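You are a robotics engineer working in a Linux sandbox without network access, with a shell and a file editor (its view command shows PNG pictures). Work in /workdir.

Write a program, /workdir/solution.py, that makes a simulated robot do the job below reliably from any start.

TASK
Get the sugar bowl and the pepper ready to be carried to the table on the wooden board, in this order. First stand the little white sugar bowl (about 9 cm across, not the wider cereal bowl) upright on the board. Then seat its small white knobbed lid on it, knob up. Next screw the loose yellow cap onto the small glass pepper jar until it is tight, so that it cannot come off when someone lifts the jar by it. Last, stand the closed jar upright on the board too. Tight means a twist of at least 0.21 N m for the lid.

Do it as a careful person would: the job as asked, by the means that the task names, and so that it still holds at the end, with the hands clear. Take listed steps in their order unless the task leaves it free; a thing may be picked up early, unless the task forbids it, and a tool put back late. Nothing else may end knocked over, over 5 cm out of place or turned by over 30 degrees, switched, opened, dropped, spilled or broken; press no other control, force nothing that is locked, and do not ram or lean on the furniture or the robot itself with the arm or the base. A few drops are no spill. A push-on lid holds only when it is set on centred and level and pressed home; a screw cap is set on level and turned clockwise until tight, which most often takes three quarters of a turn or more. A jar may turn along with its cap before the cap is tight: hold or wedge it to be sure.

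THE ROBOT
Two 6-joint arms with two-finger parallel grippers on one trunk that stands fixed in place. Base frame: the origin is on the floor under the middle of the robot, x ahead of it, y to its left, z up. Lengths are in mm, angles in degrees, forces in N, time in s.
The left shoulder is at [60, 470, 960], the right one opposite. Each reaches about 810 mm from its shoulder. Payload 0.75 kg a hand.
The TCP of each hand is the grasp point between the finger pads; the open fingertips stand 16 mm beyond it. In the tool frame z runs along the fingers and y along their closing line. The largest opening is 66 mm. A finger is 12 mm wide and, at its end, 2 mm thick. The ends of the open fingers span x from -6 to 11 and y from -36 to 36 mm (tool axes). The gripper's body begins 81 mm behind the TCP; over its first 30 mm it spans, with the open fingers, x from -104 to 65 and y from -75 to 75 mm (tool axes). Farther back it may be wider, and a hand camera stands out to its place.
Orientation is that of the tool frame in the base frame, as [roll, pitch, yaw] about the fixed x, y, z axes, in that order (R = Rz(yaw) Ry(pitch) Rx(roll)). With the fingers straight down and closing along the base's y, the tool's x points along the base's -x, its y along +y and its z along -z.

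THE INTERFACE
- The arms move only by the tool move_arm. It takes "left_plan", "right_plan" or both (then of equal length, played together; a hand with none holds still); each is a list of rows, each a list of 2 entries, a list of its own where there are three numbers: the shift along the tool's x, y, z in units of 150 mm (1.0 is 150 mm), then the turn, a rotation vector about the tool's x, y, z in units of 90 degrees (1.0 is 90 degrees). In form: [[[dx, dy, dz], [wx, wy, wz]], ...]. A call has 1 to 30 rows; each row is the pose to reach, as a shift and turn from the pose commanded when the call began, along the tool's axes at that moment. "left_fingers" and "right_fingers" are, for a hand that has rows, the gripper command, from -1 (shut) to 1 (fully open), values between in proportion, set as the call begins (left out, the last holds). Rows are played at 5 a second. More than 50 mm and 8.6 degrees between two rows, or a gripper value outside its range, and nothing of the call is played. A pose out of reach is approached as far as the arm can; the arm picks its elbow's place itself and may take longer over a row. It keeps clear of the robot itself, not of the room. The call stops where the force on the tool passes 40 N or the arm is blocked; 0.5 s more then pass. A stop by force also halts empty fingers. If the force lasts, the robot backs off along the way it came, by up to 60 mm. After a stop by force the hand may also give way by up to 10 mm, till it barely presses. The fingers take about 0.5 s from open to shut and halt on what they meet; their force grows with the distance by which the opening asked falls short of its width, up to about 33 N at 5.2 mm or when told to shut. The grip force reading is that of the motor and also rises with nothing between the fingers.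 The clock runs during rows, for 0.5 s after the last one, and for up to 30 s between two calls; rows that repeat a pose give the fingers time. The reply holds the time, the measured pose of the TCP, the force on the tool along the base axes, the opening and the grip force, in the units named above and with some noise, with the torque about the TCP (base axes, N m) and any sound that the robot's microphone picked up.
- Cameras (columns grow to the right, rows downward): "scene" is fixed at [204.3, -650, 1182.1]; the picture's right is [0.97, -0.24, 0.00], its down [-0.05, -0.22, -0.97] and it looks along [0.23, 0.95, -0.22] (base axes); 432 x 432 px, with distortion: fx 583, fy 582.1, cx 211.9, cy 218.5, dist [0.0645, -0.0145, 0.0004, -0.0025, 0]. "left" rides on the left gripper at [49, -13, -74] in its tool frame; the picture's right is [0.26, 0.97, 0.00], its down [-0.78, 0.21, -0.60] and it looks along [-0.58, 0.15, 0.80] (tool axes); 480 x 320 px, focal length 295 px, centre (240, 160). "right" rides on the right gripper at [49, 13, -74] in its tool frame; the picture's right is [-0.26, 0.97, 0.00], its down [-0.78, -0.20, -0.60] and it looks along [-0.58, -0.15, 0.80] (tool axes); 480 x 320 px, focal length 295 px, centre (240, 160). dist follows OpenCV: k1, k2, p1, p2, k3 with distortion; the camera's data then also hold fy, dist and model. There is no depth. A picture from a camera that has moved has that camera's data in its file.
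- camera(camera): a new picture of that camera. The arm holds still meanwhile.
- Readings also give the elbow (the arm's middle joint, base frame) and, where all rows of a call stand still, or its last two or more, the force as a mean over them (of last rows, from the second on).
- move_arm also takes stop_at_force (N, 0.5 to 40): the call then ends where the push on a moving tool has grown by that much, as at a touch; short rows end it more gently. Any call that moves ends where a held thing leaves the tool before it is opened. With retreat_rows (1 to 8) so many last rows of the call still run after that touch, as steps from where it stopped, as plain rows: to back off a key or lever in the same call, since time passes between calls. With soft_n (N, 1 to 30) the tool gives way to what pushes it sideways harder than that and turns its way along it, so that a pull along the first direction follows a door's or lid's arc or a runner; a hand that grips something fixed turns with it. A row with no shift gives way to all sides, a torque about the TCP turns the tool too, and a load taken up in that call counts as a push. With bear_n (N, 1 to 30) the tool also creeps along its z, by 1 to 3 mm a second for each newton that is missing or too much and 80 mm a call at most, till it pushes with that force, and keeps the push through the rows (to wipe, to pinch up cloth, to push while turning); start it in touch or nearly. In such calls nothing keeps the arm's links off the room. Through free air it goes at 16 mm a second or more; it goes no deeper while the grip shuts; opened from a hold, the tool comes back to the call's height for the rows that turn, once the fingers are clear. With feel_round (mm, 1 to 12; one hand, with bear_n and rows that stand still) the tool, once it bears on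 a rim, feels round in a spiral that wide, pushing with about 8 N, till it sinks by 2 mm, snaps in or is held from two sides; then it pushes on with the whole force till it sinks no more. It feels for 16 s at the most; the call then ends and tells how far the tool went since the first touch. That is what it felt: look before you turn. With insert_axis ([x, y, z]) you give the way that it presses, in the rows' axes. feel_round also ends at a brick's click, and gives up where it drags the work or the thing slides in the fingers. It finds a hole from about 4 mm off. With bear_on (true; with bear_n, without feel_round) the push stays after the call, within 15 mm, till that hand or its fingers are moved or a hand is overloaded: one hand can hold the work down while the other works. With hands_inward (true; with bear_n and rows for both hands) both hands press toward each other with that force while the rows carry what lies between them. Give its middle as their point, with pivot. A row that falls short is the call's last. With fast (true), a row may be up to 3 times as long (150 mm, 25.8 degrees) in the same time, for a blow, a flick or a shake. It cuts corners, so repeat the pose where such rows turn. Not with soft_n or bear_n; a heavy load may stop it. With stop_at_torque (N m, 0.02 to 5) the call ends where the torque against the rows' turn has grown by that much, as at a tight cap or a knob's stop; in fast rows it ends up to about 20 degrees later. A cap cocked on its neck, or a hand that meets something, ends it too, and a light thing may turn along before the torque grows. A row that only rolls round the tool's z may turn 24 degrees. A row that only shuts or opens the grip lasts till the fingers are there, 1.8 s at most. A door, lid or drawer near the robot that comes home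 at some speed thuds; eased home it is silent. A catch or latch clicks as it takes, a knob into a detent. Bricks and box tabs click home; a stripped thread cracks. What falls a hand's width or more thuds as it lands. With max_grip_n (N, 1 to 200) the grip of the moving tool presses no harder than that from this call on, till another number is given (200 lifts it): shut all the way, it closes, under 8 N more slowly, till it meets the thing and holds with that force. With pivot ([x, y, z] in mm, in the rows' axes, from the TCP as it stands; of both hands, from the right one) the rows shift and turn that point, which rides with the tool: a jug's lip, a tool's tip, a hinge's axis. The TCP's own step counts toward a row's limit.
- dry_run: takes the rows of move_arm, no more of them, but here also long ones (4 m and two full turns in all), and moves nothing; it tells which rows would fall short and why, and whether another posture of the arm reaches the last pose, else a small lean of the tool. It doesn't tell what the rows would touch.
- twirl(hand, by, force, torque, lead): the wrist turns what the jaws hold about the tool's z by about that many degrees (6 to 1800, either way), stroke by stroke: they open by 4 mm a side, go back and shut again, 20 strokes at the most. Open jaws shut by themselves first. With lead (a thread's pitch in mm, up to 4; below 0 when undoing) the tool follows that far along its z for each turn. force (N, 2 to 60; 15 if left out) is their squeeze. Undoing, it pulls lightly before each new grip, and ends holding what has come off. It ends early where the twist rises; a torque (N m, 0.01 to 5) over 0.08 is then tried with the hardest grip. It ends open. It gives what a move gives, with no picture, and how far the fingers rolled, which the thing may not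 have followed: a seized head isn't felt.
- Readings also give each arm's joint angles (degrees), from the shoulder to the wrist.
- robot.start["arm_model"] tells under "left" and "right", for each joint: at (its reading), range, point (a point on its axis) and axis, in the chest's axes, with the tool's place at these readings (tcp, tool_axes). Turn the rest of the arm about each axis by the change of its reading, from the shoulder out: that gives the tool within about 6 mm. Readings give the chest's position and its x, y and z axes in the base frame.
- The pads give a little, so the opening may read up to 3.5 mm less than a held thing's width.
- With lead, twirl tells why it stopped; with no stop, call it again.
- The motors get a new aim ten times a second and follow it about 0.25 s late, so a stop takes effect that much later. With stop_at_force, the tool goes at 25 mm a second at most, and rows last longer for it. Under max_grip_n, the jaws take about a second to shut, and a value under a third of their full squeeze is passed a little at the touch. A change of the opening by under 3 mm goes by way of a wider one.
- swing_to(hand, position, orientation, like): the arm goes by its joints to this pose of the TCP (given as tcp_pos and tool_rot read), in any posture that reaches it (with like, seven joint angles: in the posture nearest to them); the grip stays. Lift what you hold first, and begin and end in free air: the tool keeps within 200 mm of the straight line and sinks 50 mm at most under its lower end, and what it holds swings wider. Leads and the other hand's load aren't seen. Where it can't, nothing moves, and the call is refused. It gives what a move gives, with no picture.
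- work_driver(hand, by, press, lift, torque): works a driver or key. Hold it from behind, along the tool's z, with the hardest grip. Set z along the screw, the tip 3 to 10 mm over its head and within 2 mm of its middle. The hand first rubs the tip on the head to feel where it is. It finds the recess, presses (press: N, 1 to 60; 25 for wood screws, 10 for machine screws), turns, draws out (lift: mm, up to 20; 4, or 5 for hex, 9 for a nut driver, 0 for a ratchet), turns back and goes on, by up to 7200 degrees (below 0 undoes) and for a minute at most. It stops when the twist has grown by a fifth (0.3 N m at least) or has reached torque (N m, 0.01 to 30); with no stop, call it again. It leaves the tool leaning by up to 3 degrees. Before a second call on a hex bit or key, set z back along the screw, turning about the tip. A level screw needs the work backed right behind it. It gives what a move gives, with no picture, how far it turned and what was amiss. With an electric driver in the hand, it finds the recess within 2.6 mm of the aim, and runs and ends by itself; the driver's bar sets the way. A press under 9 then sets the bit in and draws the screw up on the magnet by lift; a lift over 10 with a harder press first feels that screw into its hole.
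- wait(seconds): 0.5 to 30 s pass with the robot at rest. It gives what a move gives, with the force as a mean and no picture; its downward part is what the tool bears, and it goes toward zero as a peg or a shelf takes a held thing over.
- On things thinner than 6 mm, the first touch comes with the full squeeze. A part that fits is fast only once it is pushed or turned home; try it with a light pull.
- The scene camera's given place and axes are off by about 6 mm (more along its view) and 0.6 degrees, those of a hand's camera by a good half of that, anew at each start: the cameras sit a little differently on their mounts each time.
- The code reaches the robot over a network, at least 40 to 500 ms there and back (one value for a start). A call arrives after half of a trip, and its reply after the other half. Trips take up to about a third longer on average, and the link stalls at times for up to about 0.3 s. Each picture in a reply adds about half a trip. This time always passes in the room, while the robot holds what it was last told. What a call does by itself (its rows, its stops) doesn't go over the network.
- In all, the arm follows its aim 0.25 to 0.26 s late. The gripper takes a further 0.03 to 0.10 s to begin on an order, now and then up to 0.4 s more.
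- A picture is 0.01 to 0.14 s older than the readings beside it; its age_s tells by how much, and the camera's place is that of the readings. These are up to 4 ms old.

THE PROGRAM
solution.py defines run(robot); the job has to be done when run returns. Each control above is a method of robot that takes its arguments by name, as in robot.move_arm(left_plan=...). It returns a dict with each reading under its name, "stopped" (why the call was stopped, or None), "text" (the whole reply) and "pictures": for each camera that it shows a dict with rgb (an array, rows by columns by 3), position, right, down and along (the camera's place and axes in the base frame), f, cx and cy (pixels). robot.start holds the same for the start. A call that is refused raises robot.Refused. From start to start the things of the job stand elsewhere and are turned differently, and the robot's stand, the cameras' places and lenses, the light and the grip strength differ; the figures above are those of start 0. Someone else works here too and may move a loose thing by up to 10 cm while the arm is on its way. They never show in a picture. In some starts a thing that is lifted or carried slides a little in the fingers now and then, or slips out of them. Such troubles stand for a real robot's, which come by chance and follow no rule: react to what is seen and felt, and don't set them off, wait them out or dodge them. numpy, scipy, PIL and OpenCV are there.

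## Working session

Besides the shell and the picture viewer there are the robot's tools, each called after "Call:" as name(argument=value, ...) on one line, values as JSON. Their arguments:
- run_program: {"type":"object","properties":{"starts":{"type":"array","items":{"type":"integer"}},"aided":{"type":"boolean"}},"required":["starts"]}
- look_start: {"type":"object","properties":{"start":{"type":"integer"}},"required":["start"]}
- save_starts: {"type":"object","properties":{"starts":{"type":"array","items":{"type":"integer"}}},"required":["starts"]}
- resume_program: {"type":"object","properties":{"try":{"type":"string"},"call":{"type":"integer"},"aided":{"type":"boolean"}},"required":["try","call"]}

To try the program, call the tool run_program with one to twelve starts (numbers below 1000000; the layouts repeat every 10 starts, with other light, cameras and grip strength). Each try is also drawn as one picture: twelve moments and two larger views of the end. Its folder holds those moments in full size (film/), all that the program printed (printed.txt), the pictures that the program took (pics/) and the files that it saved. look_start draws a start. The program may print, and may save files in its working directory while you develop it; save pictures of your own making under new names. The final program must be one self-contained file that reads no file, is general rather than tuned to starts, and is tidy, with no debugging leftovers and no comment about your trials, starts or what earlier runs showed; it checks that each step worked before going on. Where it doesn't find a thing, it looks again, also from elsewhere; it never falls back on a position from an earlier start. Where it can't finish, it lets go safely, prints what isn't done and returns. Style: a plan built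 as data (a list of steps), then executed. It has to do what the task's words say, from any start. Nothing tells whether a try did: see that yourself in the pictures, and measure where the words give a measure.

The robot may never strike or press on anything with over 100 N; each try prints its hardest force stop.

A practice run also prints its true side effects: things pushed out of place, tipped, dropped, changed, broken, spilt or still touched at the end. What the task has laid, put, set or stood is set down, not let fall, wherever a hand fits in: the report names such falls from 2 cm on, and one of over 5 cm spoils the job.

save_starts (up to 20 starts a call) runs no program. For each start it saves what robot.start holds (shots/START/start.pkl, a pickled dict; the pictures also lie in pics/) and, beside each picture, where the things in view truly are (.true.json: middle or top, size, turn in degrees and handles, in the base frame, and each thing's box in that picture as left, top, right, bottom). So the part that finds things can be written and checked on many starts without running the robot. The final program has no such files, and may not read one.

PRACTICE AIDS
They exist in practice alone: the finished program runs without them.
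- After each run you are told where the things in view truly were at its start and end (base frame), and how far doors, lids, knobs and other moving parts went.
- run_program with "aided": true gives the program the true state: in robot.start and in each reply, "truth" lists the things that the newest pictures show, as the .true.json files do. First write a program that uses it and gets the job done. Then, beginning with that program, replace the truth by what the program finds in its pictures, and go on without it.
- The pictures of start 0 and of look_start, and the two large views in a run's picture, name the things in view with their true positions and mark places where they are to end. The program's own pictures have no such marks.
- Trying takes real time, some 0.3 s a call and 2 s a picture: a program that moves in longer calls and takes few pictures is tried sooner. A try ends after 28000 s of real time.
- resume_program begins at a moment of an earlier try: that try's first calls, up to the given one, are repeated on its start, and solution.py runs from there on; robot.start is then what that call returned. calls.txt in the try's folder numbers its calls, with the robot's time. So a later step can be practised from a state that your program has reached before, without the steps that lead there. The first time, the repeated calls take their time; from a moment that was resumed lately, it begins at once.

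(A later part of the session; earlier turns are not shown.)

View /workdir/dev/m0.png

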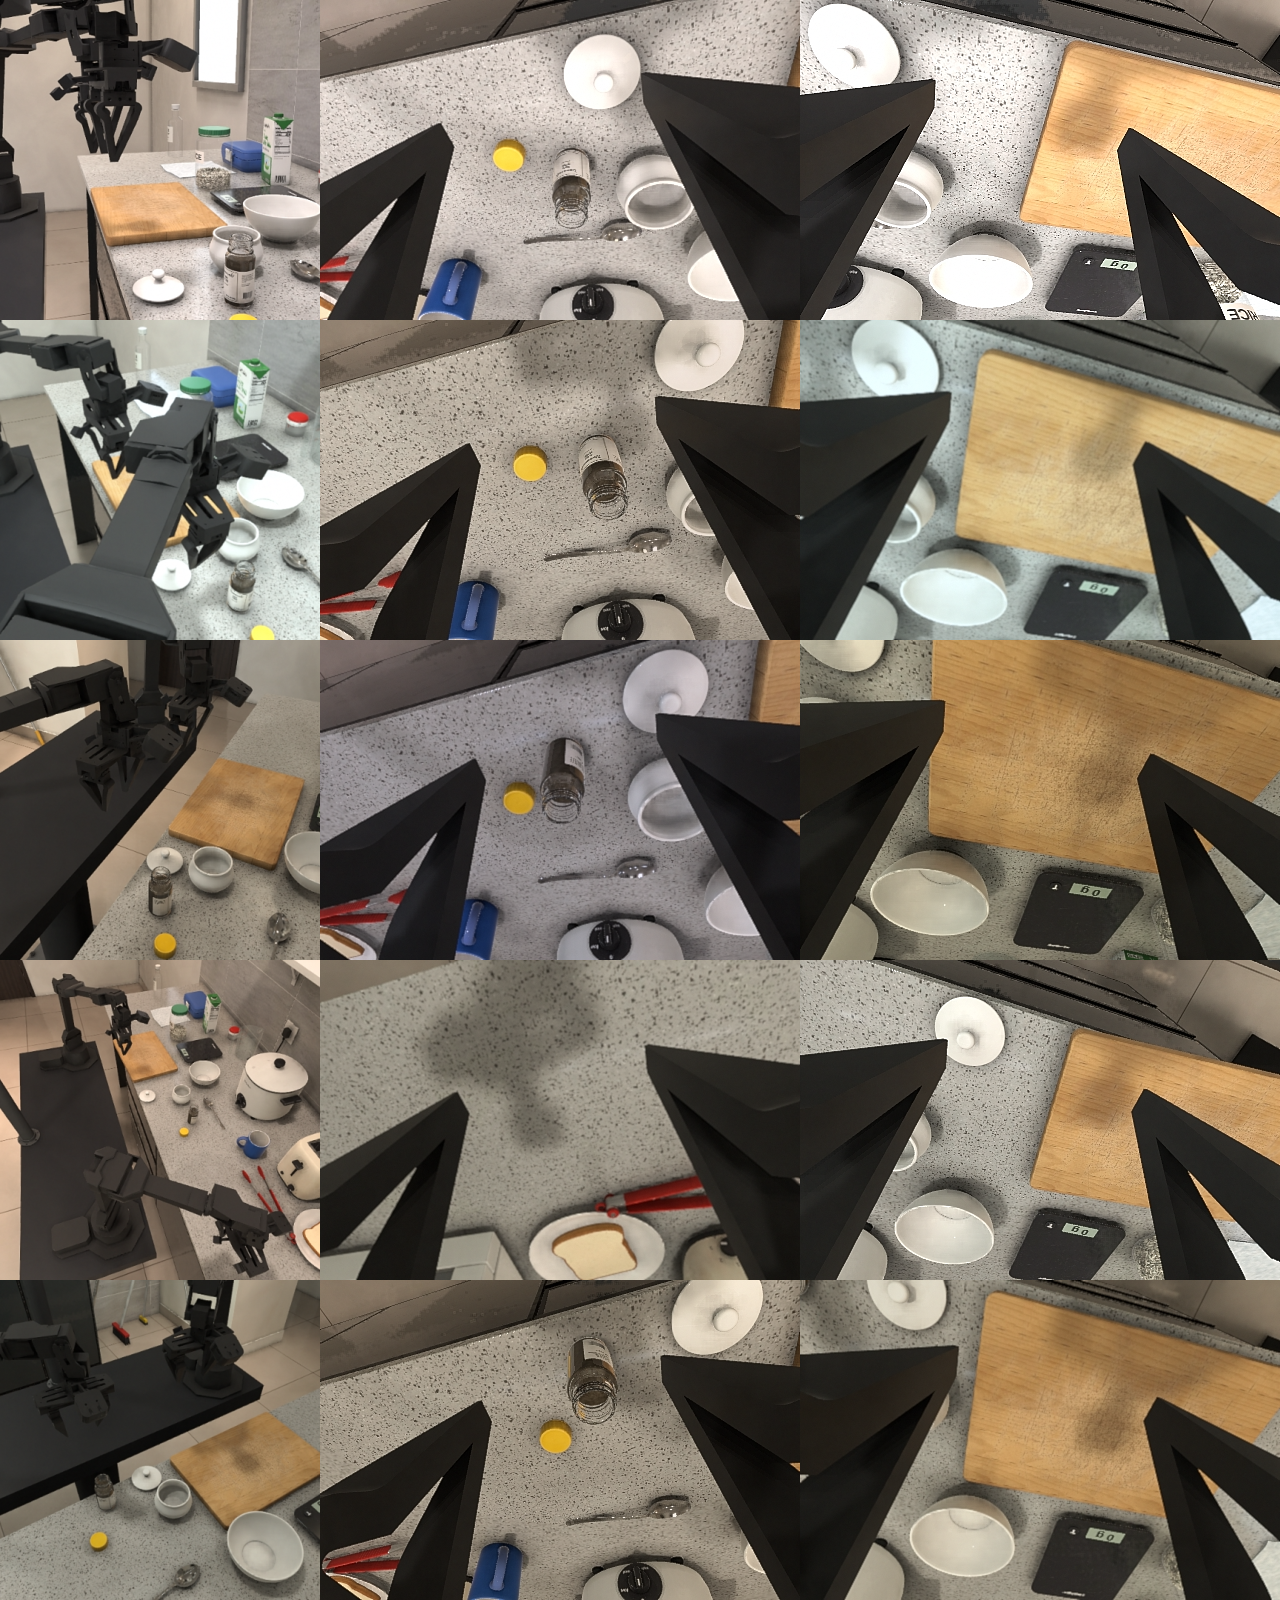

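View /workdir/dev/m1.png

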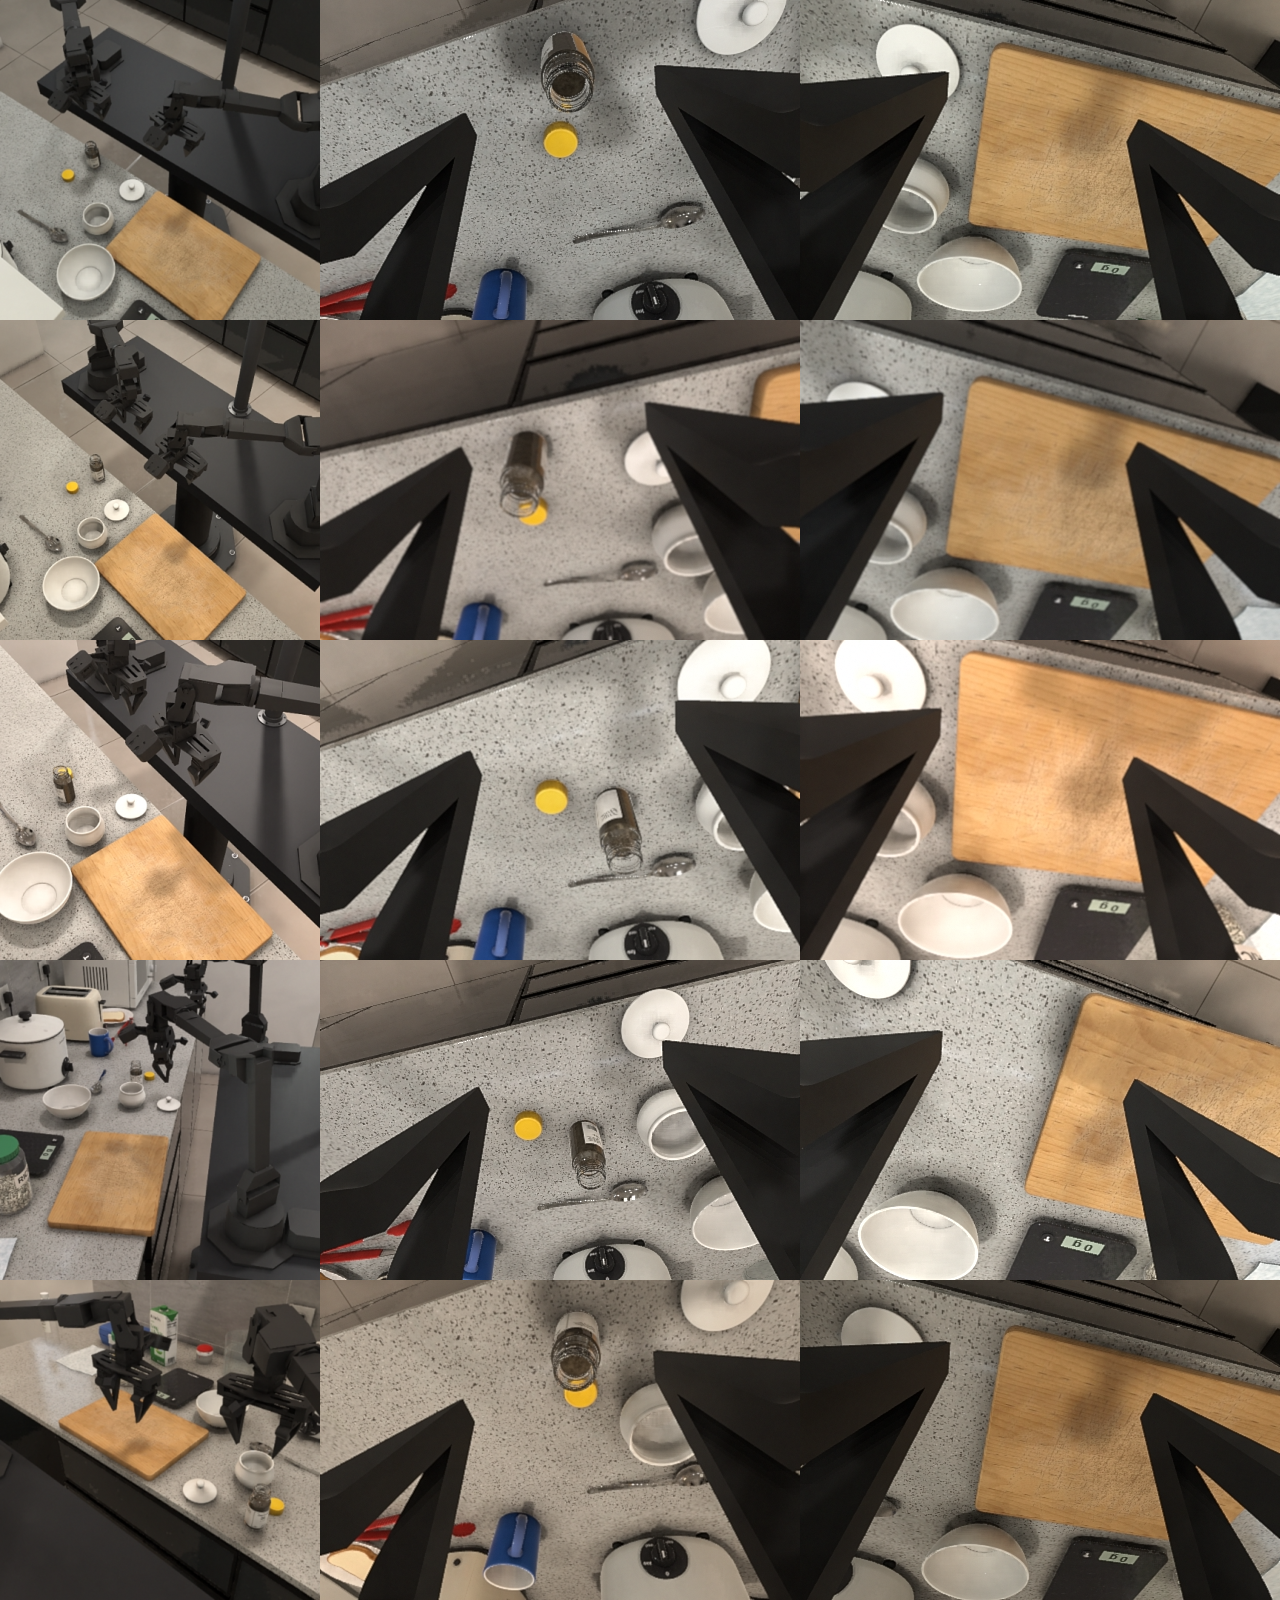

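```bash
cd /workdir; cat > solution.py <<'E'
import numpy as np, pickle, time, os
from scipy.spatial.transform import Rotation as Rot
LOG=[]
def rpy(a): return Rot.from_euler('xyz',a,degrees=True).as_matrix()
def tool(yaw,tilt,roll=0):
    # fingers down, tilted outward along heading yaw
    return (Rot.from_euler('z',yaw,degrees=True)*Rot.from_euler('y',180-tilt,degrees=True)*Rot.from_euler('z',roll,degrees=True)).as_matrix()
class B:
    def __init__(s,robot):
        s.r=robot; s.last=robot.start; LOG.append(('start',{},dict(robot.start)))
    def call(s,name,**k):
        t=time.time()
        o=getattr(s.r,name)(**k)
        LOG.append((name,k,dict(o)))
        if 'left_tcp_pos' in o: s.last=o
        return o
    def pose(s,h): return np.array(s.last[h+'_tcp_pos']),rpy(s.last[h+'_tool_rot'])
    def go(s,h,p,R,**k):
        p0,R0=s.pose(h)
        d=R0.T@(np.array(p)-p0); w=Rot.from_matrix(R0.T@R).as_rotvec(degrees=True)
        n=int(min(28,max(1,np.ceil(np.linalg.norm(d)/30),np.ceil(np.linalg.norm(w)/7))))
        rows=[[list(d*i/n/150),list(w*i/n/90)] for i in range(1,n+1)]
        rows+=rows[-1:]
        o=s.call('move_arm',**{h+'_plan':rows},**k)
        p1,R1=s.pose(h)
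        print(h,'to',np.round(p),'err',np.round(p1-p,1),np.round(Rot.from_matrix(R1@R.T).as_rotvec(degrees=True),1),o['stopped'],o[h+'_joint angles'],o[h+'_wrist_force'],o['t'],list(o['pictures']))
        return o
def run(robot):
    b=B(robot)
    print(os.getcwd(), [x for x in dir(robot) if not x.startswith('_')])
    print([ (x['name'],x.get('centre')) for x in robot.start['truth']] if isinstance(robot.start['truth'],list) else robot.start['truth'].keys())
    o=b.go('left',[300,250,1100],tool(-30,0))
    print(o['text']); print(o.keys())
    o=b.call('camera',camera='left'); print(o['text']); print(o.keys())
    o=b.call('dry_run',left_plan=[[[0,0,0.1],[0,0,0]],[[-3,0,0.1],[0,0,0]]]); print(o['text']); print(o.keys())
    for p,y,t in [([330,-100,1080],30,0),([380,-60,1020],45,0),([400,-140,1000],45,0),([440,-60,1000],45,20),([330,-80,960],45,0),([400,-200,990],30,0),([400,-200,1060],0,-20),([350,-200,1060],60,0)]:
        b.go('right',p,tool(y,t)); b.go('right',p,tool(y,t))
        b.call('camera',camera='right')
    b.call('move_arm',right_plan=[[[0,0,0],[0,0,0]]]*3,right_fingers=0); b.call('camera',camera='right')
    b.call('move_arm',right_plan=[[[0,0,0],[0,0,0]]]*3,right_fingers=-1); b.call('camera',camera='right')
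    b.call('camera',camera='scene')
    pickle.dump(LOG,open('log.pkl','wb'))
E
```

```text
(no output)
```

Call:
run_program(starts=[0], aided=true)

```text
start 0: the program ran to its end; ended at 34 s after 32 calls; force stops 0; side effects: none; picture: runs/002_start0/film.png
truly, at the start (base frame, mm): sugar bowl middle [494.0, -21.0, 882.0], turned -104.0 degrees; chopping board top [422.0, 305.0, 872.0], turned 90.0 degrees; sugar bowl lid middle [349.0, -64.0, 868.0], turned -107.0 degrees; spice jar middle [457.0, -116.0, 900.0], turned -84.0 degrees; lid middle [430.0, -190.0, 859.0], turned 90.0 degrees; wooden board middle [422.0, 305.0, 861.0], turned 90.0 degrees; spoon middle [600.0, -130.0, 859.0], turned 94.0 degrees; cereal bowl middle [640.0, 90.0, 884.0], turned -90.0 degrees; top bench drawer middle [511.0, 129.0, 706.0], slid to 0.0 (shut 0.0, open 400.0); kitchen scale tare button middle [624.0, 255.0, 869.0], slid to -0.0 (shut 0.0, open 2.0)
truly, at the end (base frame, mm): sugar bowl middle [494.0, -21.0, 882.0], turned -104.0 degrees; chopping board top [422.0, 305.0, 872.0], turned 90.0 degrees; sugar bowl lid middle [349.0, -64.0, 868.0], turned -107.0 degrees; spice jar middle [457.0, -116.0, 900.0], turned -84.0 degrees; lid middle [430.0, -190.0, 859.0], turned 90.0 degrees; wooden board middle [422.0, 305.0, 861.0], turned 90.0 degrees; spoon middle [600.0, -130.0, 859.0], turned 94.0 degrees; kitchen scale tare button middle [624.0, 255.0, 869.0], slid to -0.0 (shut 0.0, open 2.0); rice cooker heat dial middle [713.0, -130.0, 902.0], turned to 210.0 degrees (shut 210.0, open 0.0); lid middle [650.0, 485.0, 1014.0], turned -90.0 degrees; cereal bowl middle [640.0, 90.0, 884.0], turned -90.0 degrees
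truly, parts that move: top bench drawer slides from 0 (shut) to 400 (open) mm: 0 at the start, 0 to 0 on the way, 0 at the end; kitchen scale tare button slides from 0 (shut) to 2 (open) mm: -0 at the start, -0 to -0 on the way, -0 at the end; rice cooker heat dial turns from 210 (shut) to 0 (open) degrees: 210 at the start, 210 to 210 on the way, 210 at the end
', 'pictures'])
taken
dict_keys(['stopped', 'text', 'taken', 'truth', 'pictures'])
left hand would fall short: row 2 (row 2: the arm is stretched; short by 262.0 mm and 0.0 degrees; no clear posture reaches the last pose from here)
dict_keys(['stopped', 'text', 'left hand would fall short', 'truth', 'pictures'])
right to [ 330 -100 1080] err [-1.3 -0.8  2.5] [ 0.4 -0.   0. ] None [53.8, 20.8, 0.0, 57.1, 0.3, 101.9, 23.9] [-13.0, -16.9, -11.7] 4.5 []
right to [ 330 -100 1080] err [-0.4 -0.6  0.8] [0.1 0.1 0. ] None [53.8, 21.1, 0.0, 57.0, 0.1, 101.9, 23.8] [-9.4, -13.6, -7.0] 5.6 []
right to [ 380  -60 1020] err [-0.8  0.2 -1. ] [-0.1  0.2 -0.1] None [52.1, 36.1, 0.0, 44.0, 0.1, 100.1, 7.1] [-16.7, -20.3, -8.7] 7.4 []
right to [ 380  -60 1020] err [0.9 1.8 0. ] [ 0.1  0.1 -0.1] None [52.0, 36.6, 0.0, 42.8, 0.1, 100.5, 7.1] [-18.0, -22.4, -10.7] 8.6 []
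right to [ 400 -140 1000] err [  0.8   0.7 -13.1] [-1.1  1.2  0.3] None [44.1, 25.0, 0.0, 68.8, 0.1, 87.8, -1.2] [16.9, 15.9, 5.3] 10.4 []
right to [ 400 -140 1000] err [ 0.6 -0.6 -0.9] [-0. -0.  0.] None [44.1, 23.4, 0.0, 69.0, 0.0, 87.6, -1.0] [14.3, 13.2, 3.2] 11.5 []
right to [ 440  -60 1000] err [-1.6 -4.4 14.8] [ 0.6 -1.1 -0.2] None [47.5, 25.5, 0.0, 65.3, -1.4, 68.2, 2.9] [-13.1, -15.4, -5.1] 13.4 []
right to [ 440  -60 1000] err [1.2 0.2 0.7] [-0.1 -0.2 -0.1] None [47.5, 27.5, 0.0, 64.4, -1.1, 68.0, 2.7] [-11.8, -13.6, -3.0] 14.5 []
right to [330 -80 960] err [  3.6   3.2 -12.8] [-0.6  0.4  0.3] None [55.2, 26.4, 0.0, 74.2, 0.0, 80.1, 9.8] [11.8, 15.6, 0.7] 16.8 []
right to [330 -80 960] err [-0.6  0.7 -0.5] [-0.1  0.1 -0.2] None [55.4, 24.7, 0.0, 74.7, 0.0, 81.0, 10.5] [10.7, 14.6, -1.1] 17.9 []
right to [ 400 -200  990] err [-0.8  0.3  1.5] [0.7 0.3 0.3] None [38.2, 15.2, 0.0, 83.0, 0.8, 81.7, 7.8] [9.1, 7.9, -1.4] 20.1 []
right to [ 400 -200  990] err [ 0.1 -1.9  1.6] [ 0.  -0.1 -0.2] None [38.3, 15.2, 0.0, 83.0, -0.1, 81.7, 8.4] [13.0, 9.3, 2.6] 21.3 []
right to [ 400 -200 1060] err [-3.8 -1.4  8.6] [ 0.4 -1.2  0.4] None [33.7, 26.5, 0.0, 52.8, 11.8, 116.0, 37.0] [-19.3, -13.0, -10.8] 23.7 []
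right to [ 400 -200 1060] err [0.6 0.2 0.3] [ 0.2  0.4 -0.1] None [33.3, 28.5, 0.0, 51.5, 12.5, 116.7, 37.3] [-20.0, -13.6, -11.8] 24.9 []
right to [ 350 -200 1060] err [ 3.   1.9 -8.2] [-0.8  0.8 -0.7] None [42.9, 8.6, 0.0, 80.6, -0.1, 92.0, -16.4] [13.9, 12.1, 6.7] 28.2 []
right to [ 350 -200 1060] err [ 0.3 -0.1  0.1] [-0.1 -0.   0.1] None [43.0, 7.2, 0.0, 80.9, -0.1, 92.0, -17.2] [12.3, 11.2, 6.0] 29.3 []
```

```bash
cd /workdir; ls runs/002_start0 runs/002_start0/*/; head -c 3000 runs/002_start0/printed.txt; cat runs/002_start0/calls.txt | cut -c1-200 | head -8; python3 - <<'E'
import pickle,numpy as np,cv2
L=pickle.load(open('runs/002_start0/log.pkl','rb'))
ims=[p['rgb'] for n,k,o in L if n=='camera' for c,p in o['pictures'].items() if c!='scene']
while len(ims)%3: ims.append(ims[0]*0)
cv2.imwrite('dev/a.png',np.vstack([np.hstack(ims[i:i+3]) for i in range(0,len(ims),3)])[...,::-1])
E
```

```text
runs/002_start0:
calls.txt
film
film.png
log.pkl
pics
printed.txt
solution.py

runs/002_start0/film/:
00_0s.png
01_6s.png
02_6s.png
03_12s.png
04_17s.png
05_17s.png
06_24s.png
07_24s.png
08_29s.png
09_33s.png
10_33s.png
11_34s.png

runs/002_start0/pics/:
000_left.json
000_left.png
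000_right.json
000_right.png
000_scene.json
000_scene.png
002_left.json
002_left.png
007_right.json
007_right.png
010_right.json
010_right.png
014_right.json
014_right.png
017_right.json
017_right.png
021_right.json
021_right.png
024_right.json
024_right.png
028_right.json
028_right.png
032_right.json
032_right.png
034_right.json
034_right.png
036_right.json
036_right.png
037_scene.json
037_scene.png
/workdir/runs/002_start0 ['Refused', 'start']
[('sugar bowl', [494.0, -21.0, 882.0]), ('chopping board', None), ('sugar bowl lid', [349.0, -64.0, 868.0]), ('spice jar', [457.0, -116.0, 900.0]), ('lid', [430.0, -190.0, 859.0]), ('wooden board', [422.0, 305.0, 861.0]), ('spoon', [600.0, -130.0, 859.0]), ('cereal bowl', [640.0, 90.0, 884.0]), ('top bench drawer', [511.0, 129.0, 706.0]), ('kitchen scale tare button', [624.0, 255.0, 869.0])]
left to [ 300  250 1100] err [ 1.9 -2.1 -3.1] [-0.1  0.3  0.2] None [42.4, -5.5, 0.0, 89.3, 0.3, 96.4, 12.5] [11.2, -10.8, 6.3] 2.0 []
t: 2.0
left_tcp_pos: [301.9, 247.9, 1096.9]
left_tool_rot: [-179.8, -0.2, 150.2]
left_wrist_force: [11.2, -10.8, 6.3]
left_ft_torque: [-0.15, -0.26, 0.05]
left_width: 65.8
left_grip_force: 0.1
left_joint angles: [42.4, -5.5, 0.0, 89.3, 0.3, 96.4, 12.5]
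left_elbow: [82.4, 451.5, 1263.2]
right_tcp_pos: [276.8, -88.4, 1086.7]
right_tool_rot: [-179.3, -0.3, -179.9]
right_wrist_force: [-4.3, -7.9, -5.9]
right_ft_torque: [0.43, -0.1, 0.07]
right_width: 66.0
right_grip_force: 0.0
right_joint angles: [60.4, 17.5, 0.0, 61.3, 0.0, 102.0, 60.2]
right_elbow: [132.7, -341.1, 1229.2]
left joints allow a turn about the tool's z of: [180.0, -160.0]
chest position: [-0.0, 0.3, 960.1]
chest axes: [[1.0, 0.0, 0.0], [0.0, 1.0, 0.0], [0.0, 0.0, 1.0]]
dict_keys(['stopped', 'text', 't', 'left_tcp_pos', 'left_tool_rot', 'left_wrist_force', 'left_ft_torque', 'left_width', 'left_grip_force', 'left_joint angles', 'left_elbow', 'right_tcp_pos', 'right_tool_rot', 'right_wrist_force', 'right_ft_torque', 'right_width', 'right_grip_force', 'right_joint angles', 'right_elbow', "left joints allow a turn about the tool's z of", 'chest position', 'chest axes', 'truth', 'pictures'])
taken
dict_keys(['stopped', 'text', 'taken', 'truth', 'pictures'])
left hand would fall short: row 2 (row 2: the arm is stretched; short by 262.0 mm and 0.0 degrees; no clear posture reaches the last pose from here)
dict_keys(['stopped', 'text', 'left hand would fall short', 'truth', 'pictures'])
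right to [ 330 -100 1080] err [-1.3 -0.8  2.5] [ 0.4 -0.   0. ] None [53.8, 20.8, 0.0, 57.1, 0.3, 101.9, 23.9] [-13.0, -16.9, -11.7] 4.5 []
right to [ 330 -100 1080] err [-0.4 -0.6  0.8] [0.1 0.1 0. ] None [53.8, 21.1, 0.0, 57.0, 0.1, 101.9, 23.8] [-9.4, -13.6, -7.0] 5.6 []
right to [ 380  -60 1020] err [-0.8  0.2 -1. ] [-0.1  0.2 -0.1] None [52.1, 36.1, 0.0, 44.0, 0.1, 100.1, 7.1] [-16.7, -20.3, -8.7] 7.4 []
right to [ 380  -60 1020] err [0.9 1.8 0. ] [ 0.1  0.1 -0.1] None [52.0, 36.6, 0.0, 42.8, 0.1, 100.5, 7.1] [-18.0, -22.4, -10.7] 8.6 []
right to [ 400 -140 1000] err [  0.8   0.7 -13.1] [-1.1  1.2  0.3] None [44.1, 25.0, 0.0, 68.8, 0.1, 87.8, -1.2] [16.9, 15.9, 5.3] 10.4 []
right to [ 400 -140 1000] err [ 0.6 -0.6 -0.9] [-0. -0.  0.] None [44.1, 23.4, 0.0, 69.0, 0.0, 87.6, -1.0] [14.3, 13.2, 3.2] 11.5 []
right to [ 440  -60 1000] err [-1.6 -4.4 14.8] [ 0.6 -1.1 -0.2] None [47.5, 25.5, 0.0, 65.3, -1.4, 68.2, 2.9] [-13.1, -15.4, -5.1] 13.4 []
r1 2.0 s move_arm
2 2.2 s camera
3 2.5 s dry_run
4 4.5 s move_arm
5 5.6 s move_arm
6 5.8 s camera
7 7.4 s move_arm
8 8.6 s move_arm
```

View /workdir/dev/a.png

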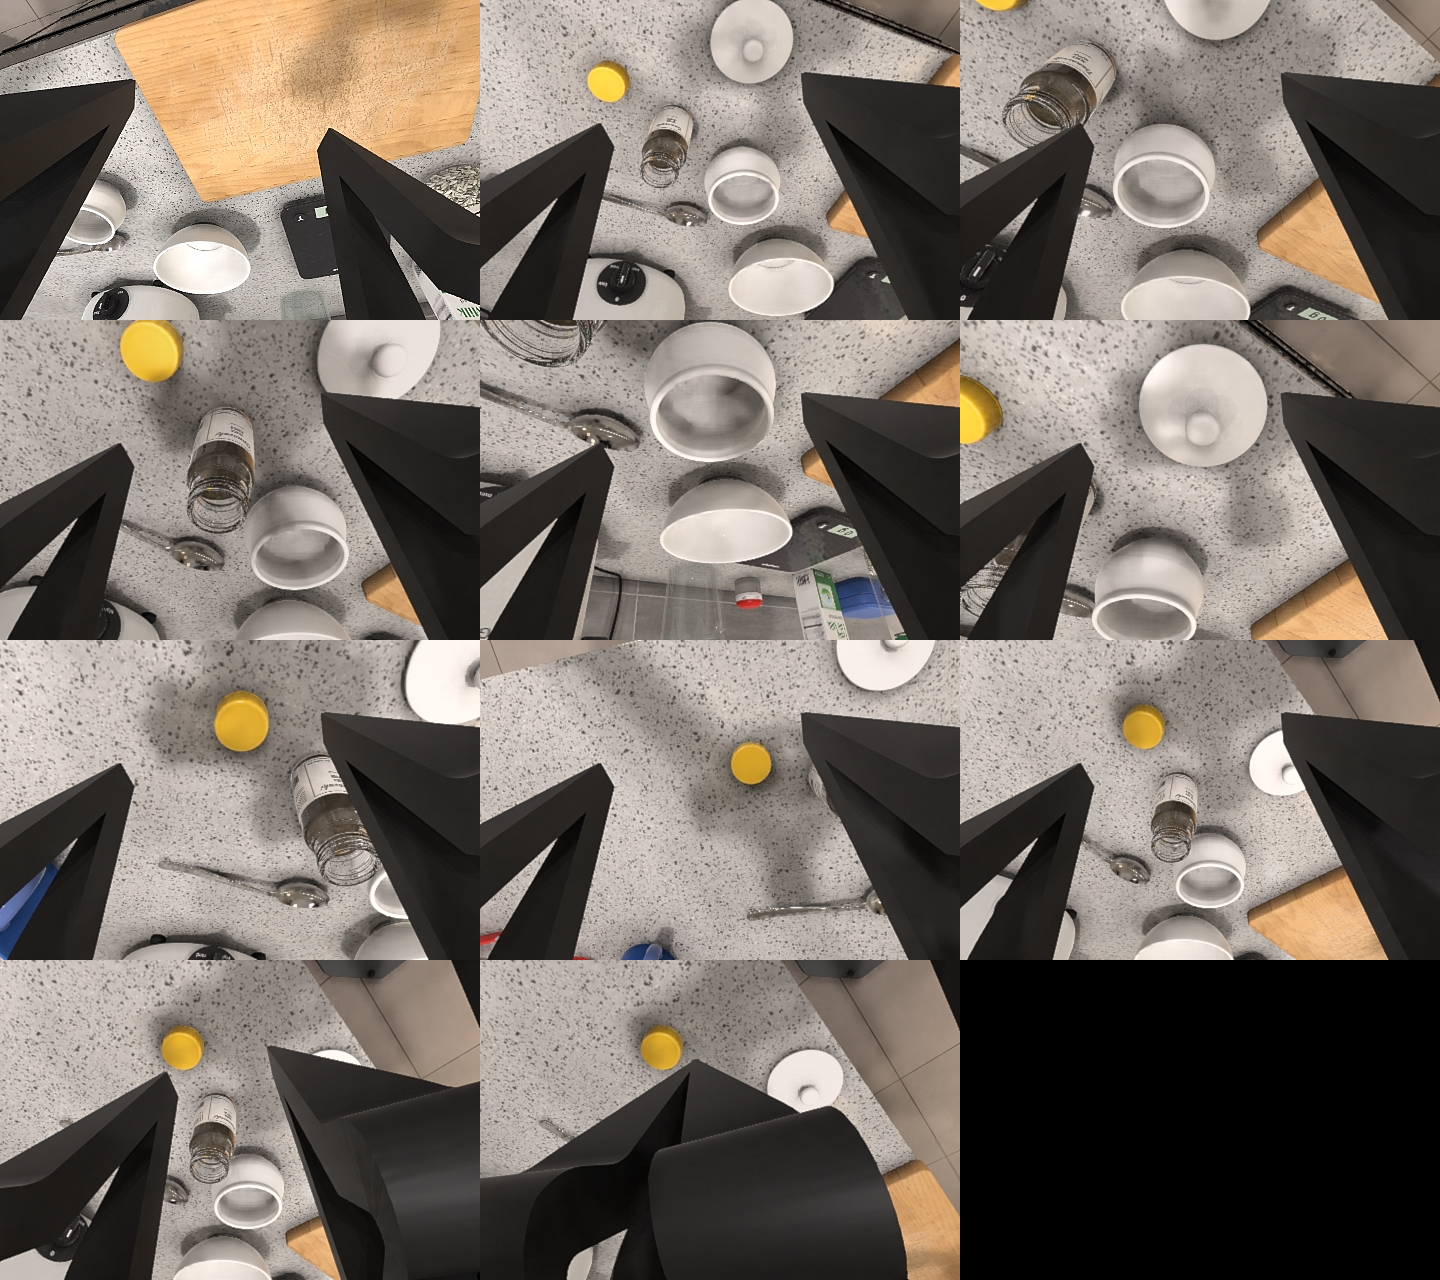

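```bash
cd /workdir; cat > dev/ex1.py <<'E'
import pickle,numpy as np,cv2,time,sys
from scipy.spatial.transform import Rotation as Rot
from scipy.optimize import least_squares
np.set_printoptions(precision=2,suppress=True,linewidth=160)
L=pickle.load(open(sys.argv[1],'rb'))
V=[]
last=None
for n,k,o in L:
    if 'left_tcp_pos' in o: last=o
    for c,p in o['pictures'].items():
        if c=='scene' : continue
        R=np.array([p['right'],p['down'],p['along']]).T
        u,s,vt=np.linalg.svd(R);R=u@vt
        V.append(dict(c=c,R=R,t=np.array(p['position']),K=np.array([[p['f'],0,p['cx']],[0,p['f'],p['cy']],[0,0,1]]),rgb=p['rgb'],truth=o.get('truth'),q=last[c+'_joint angles']))
        Rt=Rot.from_euler('xyz',last[c+'_tool_rot'],degrees=True).as_matrix()
        print(c,Rt.T@(V[-1]['t']-last[c+'_tcp_pos']),(Rt.T@R).T.ravel()*100,p['f'])
X0,Y0,S=230,-450,1.0
def Hmap(R,t,K):
    # map px -> image px
    A=np.array([[0,1/S,X0],[1/S,0,Y0],[0,0,850.]]); A[:,2]-=t
    return K@R.T@A
sift=cv2.SIFT_create(4000,contrastThreshold=0.01)
for v in V:
    g=cv2.cvtColor(v['rgb'],cv2.COLOR_RGB2GRAY)
    m=cv2.erode((cv2.blur(g,(7,7))>70).astype('u1'),np.ones((7,7),'u1'))
    H=Hmap(v['R'],v['t'],v['K']); v['H']=H
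    w=cv2.warpPerspective(g,H,(900,500),flags=cv2.INTER_CUBIC|cv2.WARP_INVERSE_MAP)
    wm=cv2.warpPerspective(m,H,(900,500),flags=cv2.INTER_NEAREST|cv2.WARP_INVERSE_MAP)
    t=time.time();kp,d=sift.detectAndCompute(w,wm)
    v['kp']=np.array([k.pt for k in kp]);v['d']=d;v['w']=w*wm
    v['uv']=cv2.perspectiveTransform(v['kp'][None],H)[0]
M=[]
bf=cv2.BFMatcher()
for i in range(len(V)):
    for j in range(i):
        mm=[a for a,b in bf.knnMatch(V[i]['d'],V[j]['d'],k=2) if a.distance<0.8*b.distance]
        a=np.array([m.queryIdx for m in mm]);b=np.array([m.trainIdx for m in mm])
        if len(a)<10: continue
        ok=np.linalg.norm(V[i]['kp'][a]-V[j]['kp'][b],axis=1)<90
        a=a[ok];b=b[ok]
        if len(a)<10: continue
        H,inl=cv2.findHomography(V[i]['kp'][a],V[j]['kp'][b],cv2.RANSAC,1.2)
        inl=inl.ravel()>0
        print((i,j,len(mm),len(a),int(inl.sum())),end='')
        if inl.sum()>25:
            k=np.random.permutation(np.where(inl)[0])[:120]
            M.append((i,j,V[i]['uv'][a[k]],V[j]['uv'][b[k]]))
print()
def poses(x): return [(Rot.from_rotvec(x[6*i+3:6*i+6],degrees=True).as_matrix()@v['R'],v['t']+x[6*i:6*i+3]) for i,v in enumerate(V)]
def back(uv,R,t,K,z=850):
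    d=np.c_[uv,np.ones(len(uv))]@np.linalg.inv(K).T@R.T
    return t+d*((z-t[2])/d[:,2:])
def proj(P,R,t,K):
    c=(P-t)@R@K.T; return c[:,:2]/c[:,2:]
T={x['name']:x for x in L[0][2]['truth']}
def res(x):
    P=poses(x);r=[]
    for i,j,a,b in M:
        r.append((proj(back(a,*P[i],V[i]['K']),*P[j],V[j]['K'])-b).ravel())
    r.append(x*np.tile([.02,.02,.02,.02,.02,.02],len(V)))
    for v,p in zip(V,P):
        for t in v['truth']:
            if 'box' in t and t['name'] in('lid',) and t['size'][0]==39:
                a=np.linspace(0,6.28,60); c=np.array(t['centre'])
                pts=np.vstack([np.c_[c[0]+19.5*np.cos(a),c[1]+19.5*np.sin(a),z+0*a] for z in (850,868)])
                u=proj(pts,*p,v['K']); r.append(0.5*(np.r_[u.min(0),u.max(0)]-t['box'])*(np.array(t['box'])>0))
            if 'box' in t and t['name']=='sugar bowl lid':
                a=np.linspace(0,6.28,60); c=np.array(t['centre'])
                pts=np.vstack([np.c_[c[0]+39*np.cos(a),c[1]+39*np.sin(a),z+0*a] for z in (858,)])
                u=proj(pts,*p,v['K']); r.append(0.2*(np.r_[u.min(0),u.max(0)]-t['box'])*(np.array(t['box'])>0)*(np.array(t['box'])<480))
    return np.concatenate(r)
s=least_squares(res,np.zeros(6*len(V)),loss='soft_l1')
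print('rms',np.sqrt(np.mean(s.fun**2)))
P=poses(s.x)
for i,v in enumerate(V):
    print(i,v['c'],s.x[6*i:6*i+6],v['q'])
acc=np.zeros((500,900,3));n=np.zeros((500,900,1))
for v,p in zip(V,P):
    H=Hmap(*p,v['K']);g=cv2.cvtColor(v['rgb'],cv2.COLOR_RGB2GRAY)
    m=cv2.erode((cv2.blur(g,(7,7))>70).astype('u1'),np.ones((7,7),'u1'))
    w=cv2.warpPerspective(v['rgb'],H,(900,500),flags=cv2.INTER_CUBIC|cv2.WARP_INVERSE_MAP)
    wm=cv2.warpPerspective(m,H,(900,500),flags=cv2.INTER_NEAREST|cv2.WARP_INVERSE_MAP)[...,None]
    acc+=w*wm;n+=wm
cv2.imwrite('dev/a.png',(acc/np.maximum(n,1))[...,::-1])
pickle.dump((V,P),open('dev/vp.pkl','wb'))
E
python3 dev/ex1.py runs/002_start0/log.pkl
```

```text
right [ 48.78  13.92 -72.91] [-25.59  96.67   0.   -77.52 -20.52 -59.74 -57.75 -15.29  80.19] 295.2
left [ 48.2  -13.47 -74.64] [ 25.57  96.67   0.03 -77.57  20.54 -59.68 -57.7   15.24  80.24] 295.2
left [ 48.   -13.08 -74.59] [ 25.47  96.7    0.06 -77.61  20.48 -59.64 -57.68  15.14  80.27] 295.2
right [ 48.15  13.72 -72.68] [-25.66  96.65  -0.09 -77.52 -20.64 -59.7  -57.72 -15.25  80.22] 295.2
right [ 47.75  13.55 -73.28] [-25.63  96.66  -0.05 -77.52 -20.58 -59.73 -57.75 -15.27  80.2 ] 295.2
right [ 48.01  14.07 -72.7 ] [-25.63  96.66   0.04 -77.53 -20.54 -59.73 -57.73 -15.34  80.2 ] 295.2
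right [ 48.04  13.75 -72.47] [-25.62  96.66   0.03 -77.52 -20.53 -59.74 -57.74 -15.33  80.19] 295.2
right [ 48.03  13.9  -72.83] [-25.59  96.67   0.04 -77.62 -20.52 -59.62 -57.63 -15.29  80.28] 295.2
right [ 47.95  14.05 -72.98] [-25.66  96.65   0.08 -77.54 -20.54 -59.72 -57.7  -15.39  80.21] 295.2
right [ 48.57  14.05 -72.9 ] [-25.66  96.65   0.04 -77.53 -20.56 -59.72 -57.71 -15.35  80.21] 295.2
right [ 47.87  13.49 -73.14] [-25.6   96.67  -0.09 -77.55 -20.59 -59.69 -57.72 -15.21  80.23] 295.2
right [ 47.78  13.58 -73.08] [-25.65  96.65   0.11 -77.6  -20.53 -59.64 -57.62 -15.38  80.27] 295.2
right [ 47.82  13.45 -72.98] [-25.64  96.66  -0.06 -77.54 -20.61 -59.69 -57.71 -15.26  80.23] 295.2
(1, 0, 128, 87, 82)(2, 0, 104, 63, 49)(2, 1, 252, 216, 105)(3, 0, 356, 290, 247)(3, 1, 173, 130, 109)(3, 2, 114, 67, 42)(4, 0, 114, 66, 46)(4, 1, 144, 95, 59)(4, 2, 130, 92, 36)(4, 3, 289, 253, 185)(5, 0, 124, 76, 61)(5, 1, 64, 29, 16)(5, 2, 56, 18, 9)(5, 3, 204, 181, 144)(5, 4, 202, 163, 114)(6, 0, 43, 18, 8)(6, 1, 68, 37, 30)(6, 2, 50, 34, 27)(6, 3, 107, 79, 57)(6, 4, 182, 153, 110)(6, 5, 173, 142, 109)(7, 0, 92, 61, 52)(7, 1, 101, 69, 45)(7, 2, 85, 59, 28)(7, 3, 172, 151, 133)(7, 4, 195, 161, 122)(7, 5, 113, 69, 50)(7, 6, 93, 56, 44)(8, 0, 109, 87, 80)(8, 1, 37, 16, 7)(8, 2, 37, 11, 6)(8, 3, 184, 165, 147)(8, 4, 91, 57, 49)(8, 5, 200, 170, 138)(8, 6, 93, 56, 45)(8, 7, 62, 28, 20)(9, 0, 251, 223, 210)(9, 3, 208, 192, 188)(9, 4, 73, 35, 30)(9, 5, 149, 104, 100)(9, 6, 56, 29, 28)(9, 7, 58, 26, 23)(9, 8, 299, 254, 244)(10, 0, 274, 212, 192)(10, 1, 132, 81, 61)(10, 2, 78, 25, 9)(10, 3, 374, 319, 274)(10, 4, 183, 123, 79)(10, 5, 321, 278, 195)(10, 6, 143, 72, 35)(10, 7, 184, 132, 96)(10, 8, 263, 210, 177)(10, 9, 310, 243, 234)(11, 0, 197, 154, 144)(11, 1, 76, 32, 16)(11, 2, 82, 24, 9)(11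, 3, 282, 243, 216)(11, 4, 135, 82, 42)(11, 5, 267, 232, 164)(11, 6, 107, 53, 19)(11, 7, 118, 71, 51)(11, 8, 230, 186, 158)(11, 9, 300, 229, 223)(11, 10, 676, 651, 520)(12, 0, 195, 167, 155)(12, 1, 60, 25, 15)(12, 2, 68, 36, 16)(12, 3, 217, 193, 186)(12, 4, 76, 32, 27)(12, 5, 134, 107, 97)(12, 7, 62, 24, 19)(12, 8, 227, 195, 186)(12, 9, 295, 254, 247)(12, 10, 374, 351, 342)(12, 11, 509, 481, 467)
rms 0.5217561056329666
0 right [ 3.18 -1.53 -4.36 -1.3  -0.2   2.68] [60.4, 17.5, 0.0, 61.3, 0.0, 101.9, 60.2]
1 left [-10.81  -4.22  -9.74   0.26  -3.64  -1.73] [60.3, 15.2, 0.0, 68.7, 0.1, 96.8, 60.1]
2 left [ 7.06 16.38 12.83 -0.02 -0.73 -2.73] [42.4, -5.5, 0.0, 89.3, 0.3, 96.4, 12.5]
3 right [ 0.93 -0.57 -2.99 -1.13 -0.02  2.65] [53.8, 21.1, 0.0, 57.0, 0.1, 101.9, 23.8]
4 right [-0.18 -1.27 -2.73 -1.02  0.12  2.71] [52.0, 36.6, 0.0, 42.8, 0.1, 100.5, 7.1]
5 right [-0.18 -1.06 -2.31 -1.    0.25  2.82] [44.1, 23.4, 0.0, 69.0, 0.0, 87.6, -1.0]
6 right [ 0.34 -0.65 -2.1  -1.66 -0.43  2.65] [47.5, 27.5, 0.0, 64.4, -1.1, 68.0, 2.7]
7 right [ 0.27 -1.79 -2.78 -1.03 -0.    2.88] [55.4, 24.7, 0.0, 74.7, 0.0, 81.0, 10.5]
8 right [ 0.61 -0.93 -2.77 -0.99  0.31  2.86] [38.3, 15.2, 0.0, 83.0, -0.1, 81.7, 8.4]
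9 right [ 1.55 -0.79 -3.22 -0.2   0.31  2.74] [33.3, 28.5, 0.0, 51.5, 12.5, 116.7, 37.3]
10 right [-1.14 -1.01 -2.32 -0.95  0.35  2.79] [43.0, 7.2, 0.0, 80.9, -0.1, 92.0, -17.2]
11 right [-0.9  -0.99 -2.08 -0.92  0.39  2.75] [43.0, 7.0, 0.0, 81.3, 0.0, 91.8, -17.5]
12 right [-0.98 -0.81 -2.19 -0.95  0.36  2.73] [43.0, 6.9, 0.0, 81.4, 0.1, 91.7, -17.5][ WARN:0@9.331] global loadsave.cpp:1063 imwrite_ Unsupported depth image for selected encoder is fallbacked to CV_8U.
```

View /workdir/dev/a.png

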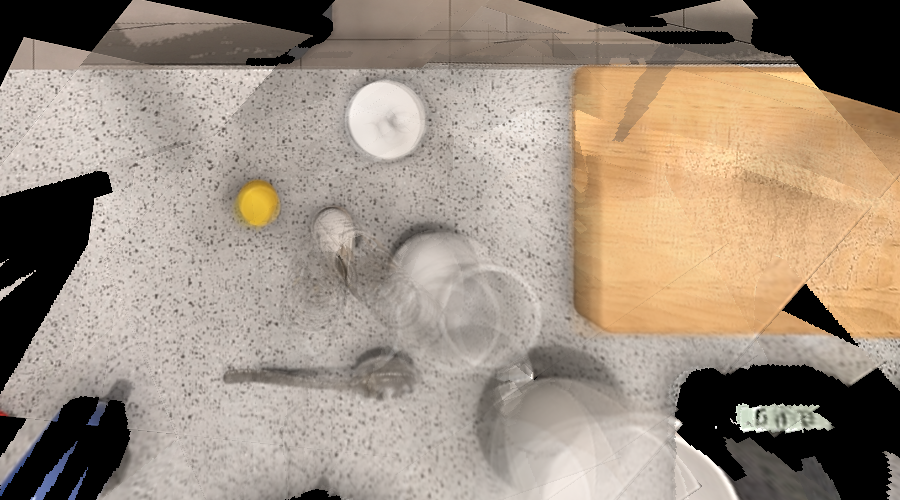

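```bash
cd /workdir; python3 - <<'E'
import pickle,numpy as np,cv2
from scipy.spatial.transform import Rotation as Rot
np.set_printoptions(precision=2,suppress=True,linewidth=160)
for s in range(6):
    st=pickle.load(open(f'shots/{s}/start.pkl','rb'))
    for c in('left','right'):
        p=st['pictures'][c];R=np.array([p['right'],p['down'],p['along']]).T
        Rt=Rot.from_euler('xyz',st[c+'_tool_rot'],degrees=True).as_matrix()
        print(s,c,Rt.T@(p['position']-st[c+'_tcp_pos']),Rot.from_matrix(Rt.T@R).as_rotvec(degrees=True),p['f'],p['cx'],p['cy'],'dist' in p)
st=pickle.load(open('shots/0/start.pkl','rb'))
p=st['pictures']['scene']
im=p['rgb'].astype(float)
im=(255*(im/255)**0.5).astype('u1')
Z=4
im=cv2.resize(im,None,fx=Z,fy=Z,interpolation=cv2.INTER_CUBIC)
R=np.array([p['right'],p['down'],p['along']]).T
Rt=Rot.from_euler('xyz',st['right_tool_rot'],degrees=True).as_matrix()
def pr(x):
    c=(Rt@np.array(x,float)+st['right_tcp_pos']-p['position'])@R
    u=c[:2]/c[2]; u=u*(1+0.0645*u@u)
    return tuple(int(v) for v in (u*p['f']+[p['cx'],p['cy']])*Z)
for x in range(-120,81,20): cv2.line(im,pr([x,0,20]),pr([x,0,-200]),(255,0,0) if x else (0,255,0),1)
for z in range(-200,21,20): cv2.line(im,pr([-120,0,z]),pr([80,0,z]),(255,0,0) if z%100 else (0,255,0),1)
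cv2.imwrite('dev/a.png',im[:950,150:1150,::-1])
E
```

```text
0 left [ 48.2  -13.47 -74.64] [-31.15 -24.    72.44] 295.2 240.0 160.0 False
0 right [ 48.78  13.92 -72.91] [-25.72 -33.41 100.78] 295.2 240.0 160.0 False
1 left [ 48.17 -12.91 -74.29] [-31.28 -23.98  72.46] 295.2 240.0 160.0 False
1 right [ 49.38  13.16 -73.26] [-25.79 -33.33 100.85] 295.2 240.0 160.0 False
2 left [ 48.97 -12.07 -74.43] [-31.24 -24.03  72.43] 295.2 240.0 160.0 False
2 right [ 48.19  11.62 -72.89] [-25.83 -33.41 100.75] 295.2 240.0 160.0 False
3 left [ 48.61 -11.87 -74.55] [-31.06 -23.99  72.51] 295.2 240.0 160.0 False
3 right [ 49.22  11.83 -72.96] [-25.65 -33.38 100.87] 295.2 240.0 160.0 False
4 left [ 49.42 -12.55 -74.47] [-31.24 -23.9   72.39] 295.2 240.0 160.0 False
4 right [ 47.05  11.35 -71.26] [-25.77 -33.25 100.7 ] 295.2 240.0 160.0 False
5 left [ 48.59 -11.79 -74.6 ] [-31.05 -23.99  72.45] 295.2 240.0 160.0 False
5 right [ 48.89  12.08 -72.85] [-25.62 -33.33 100.75] 295.2 240.0 160.0 False
```

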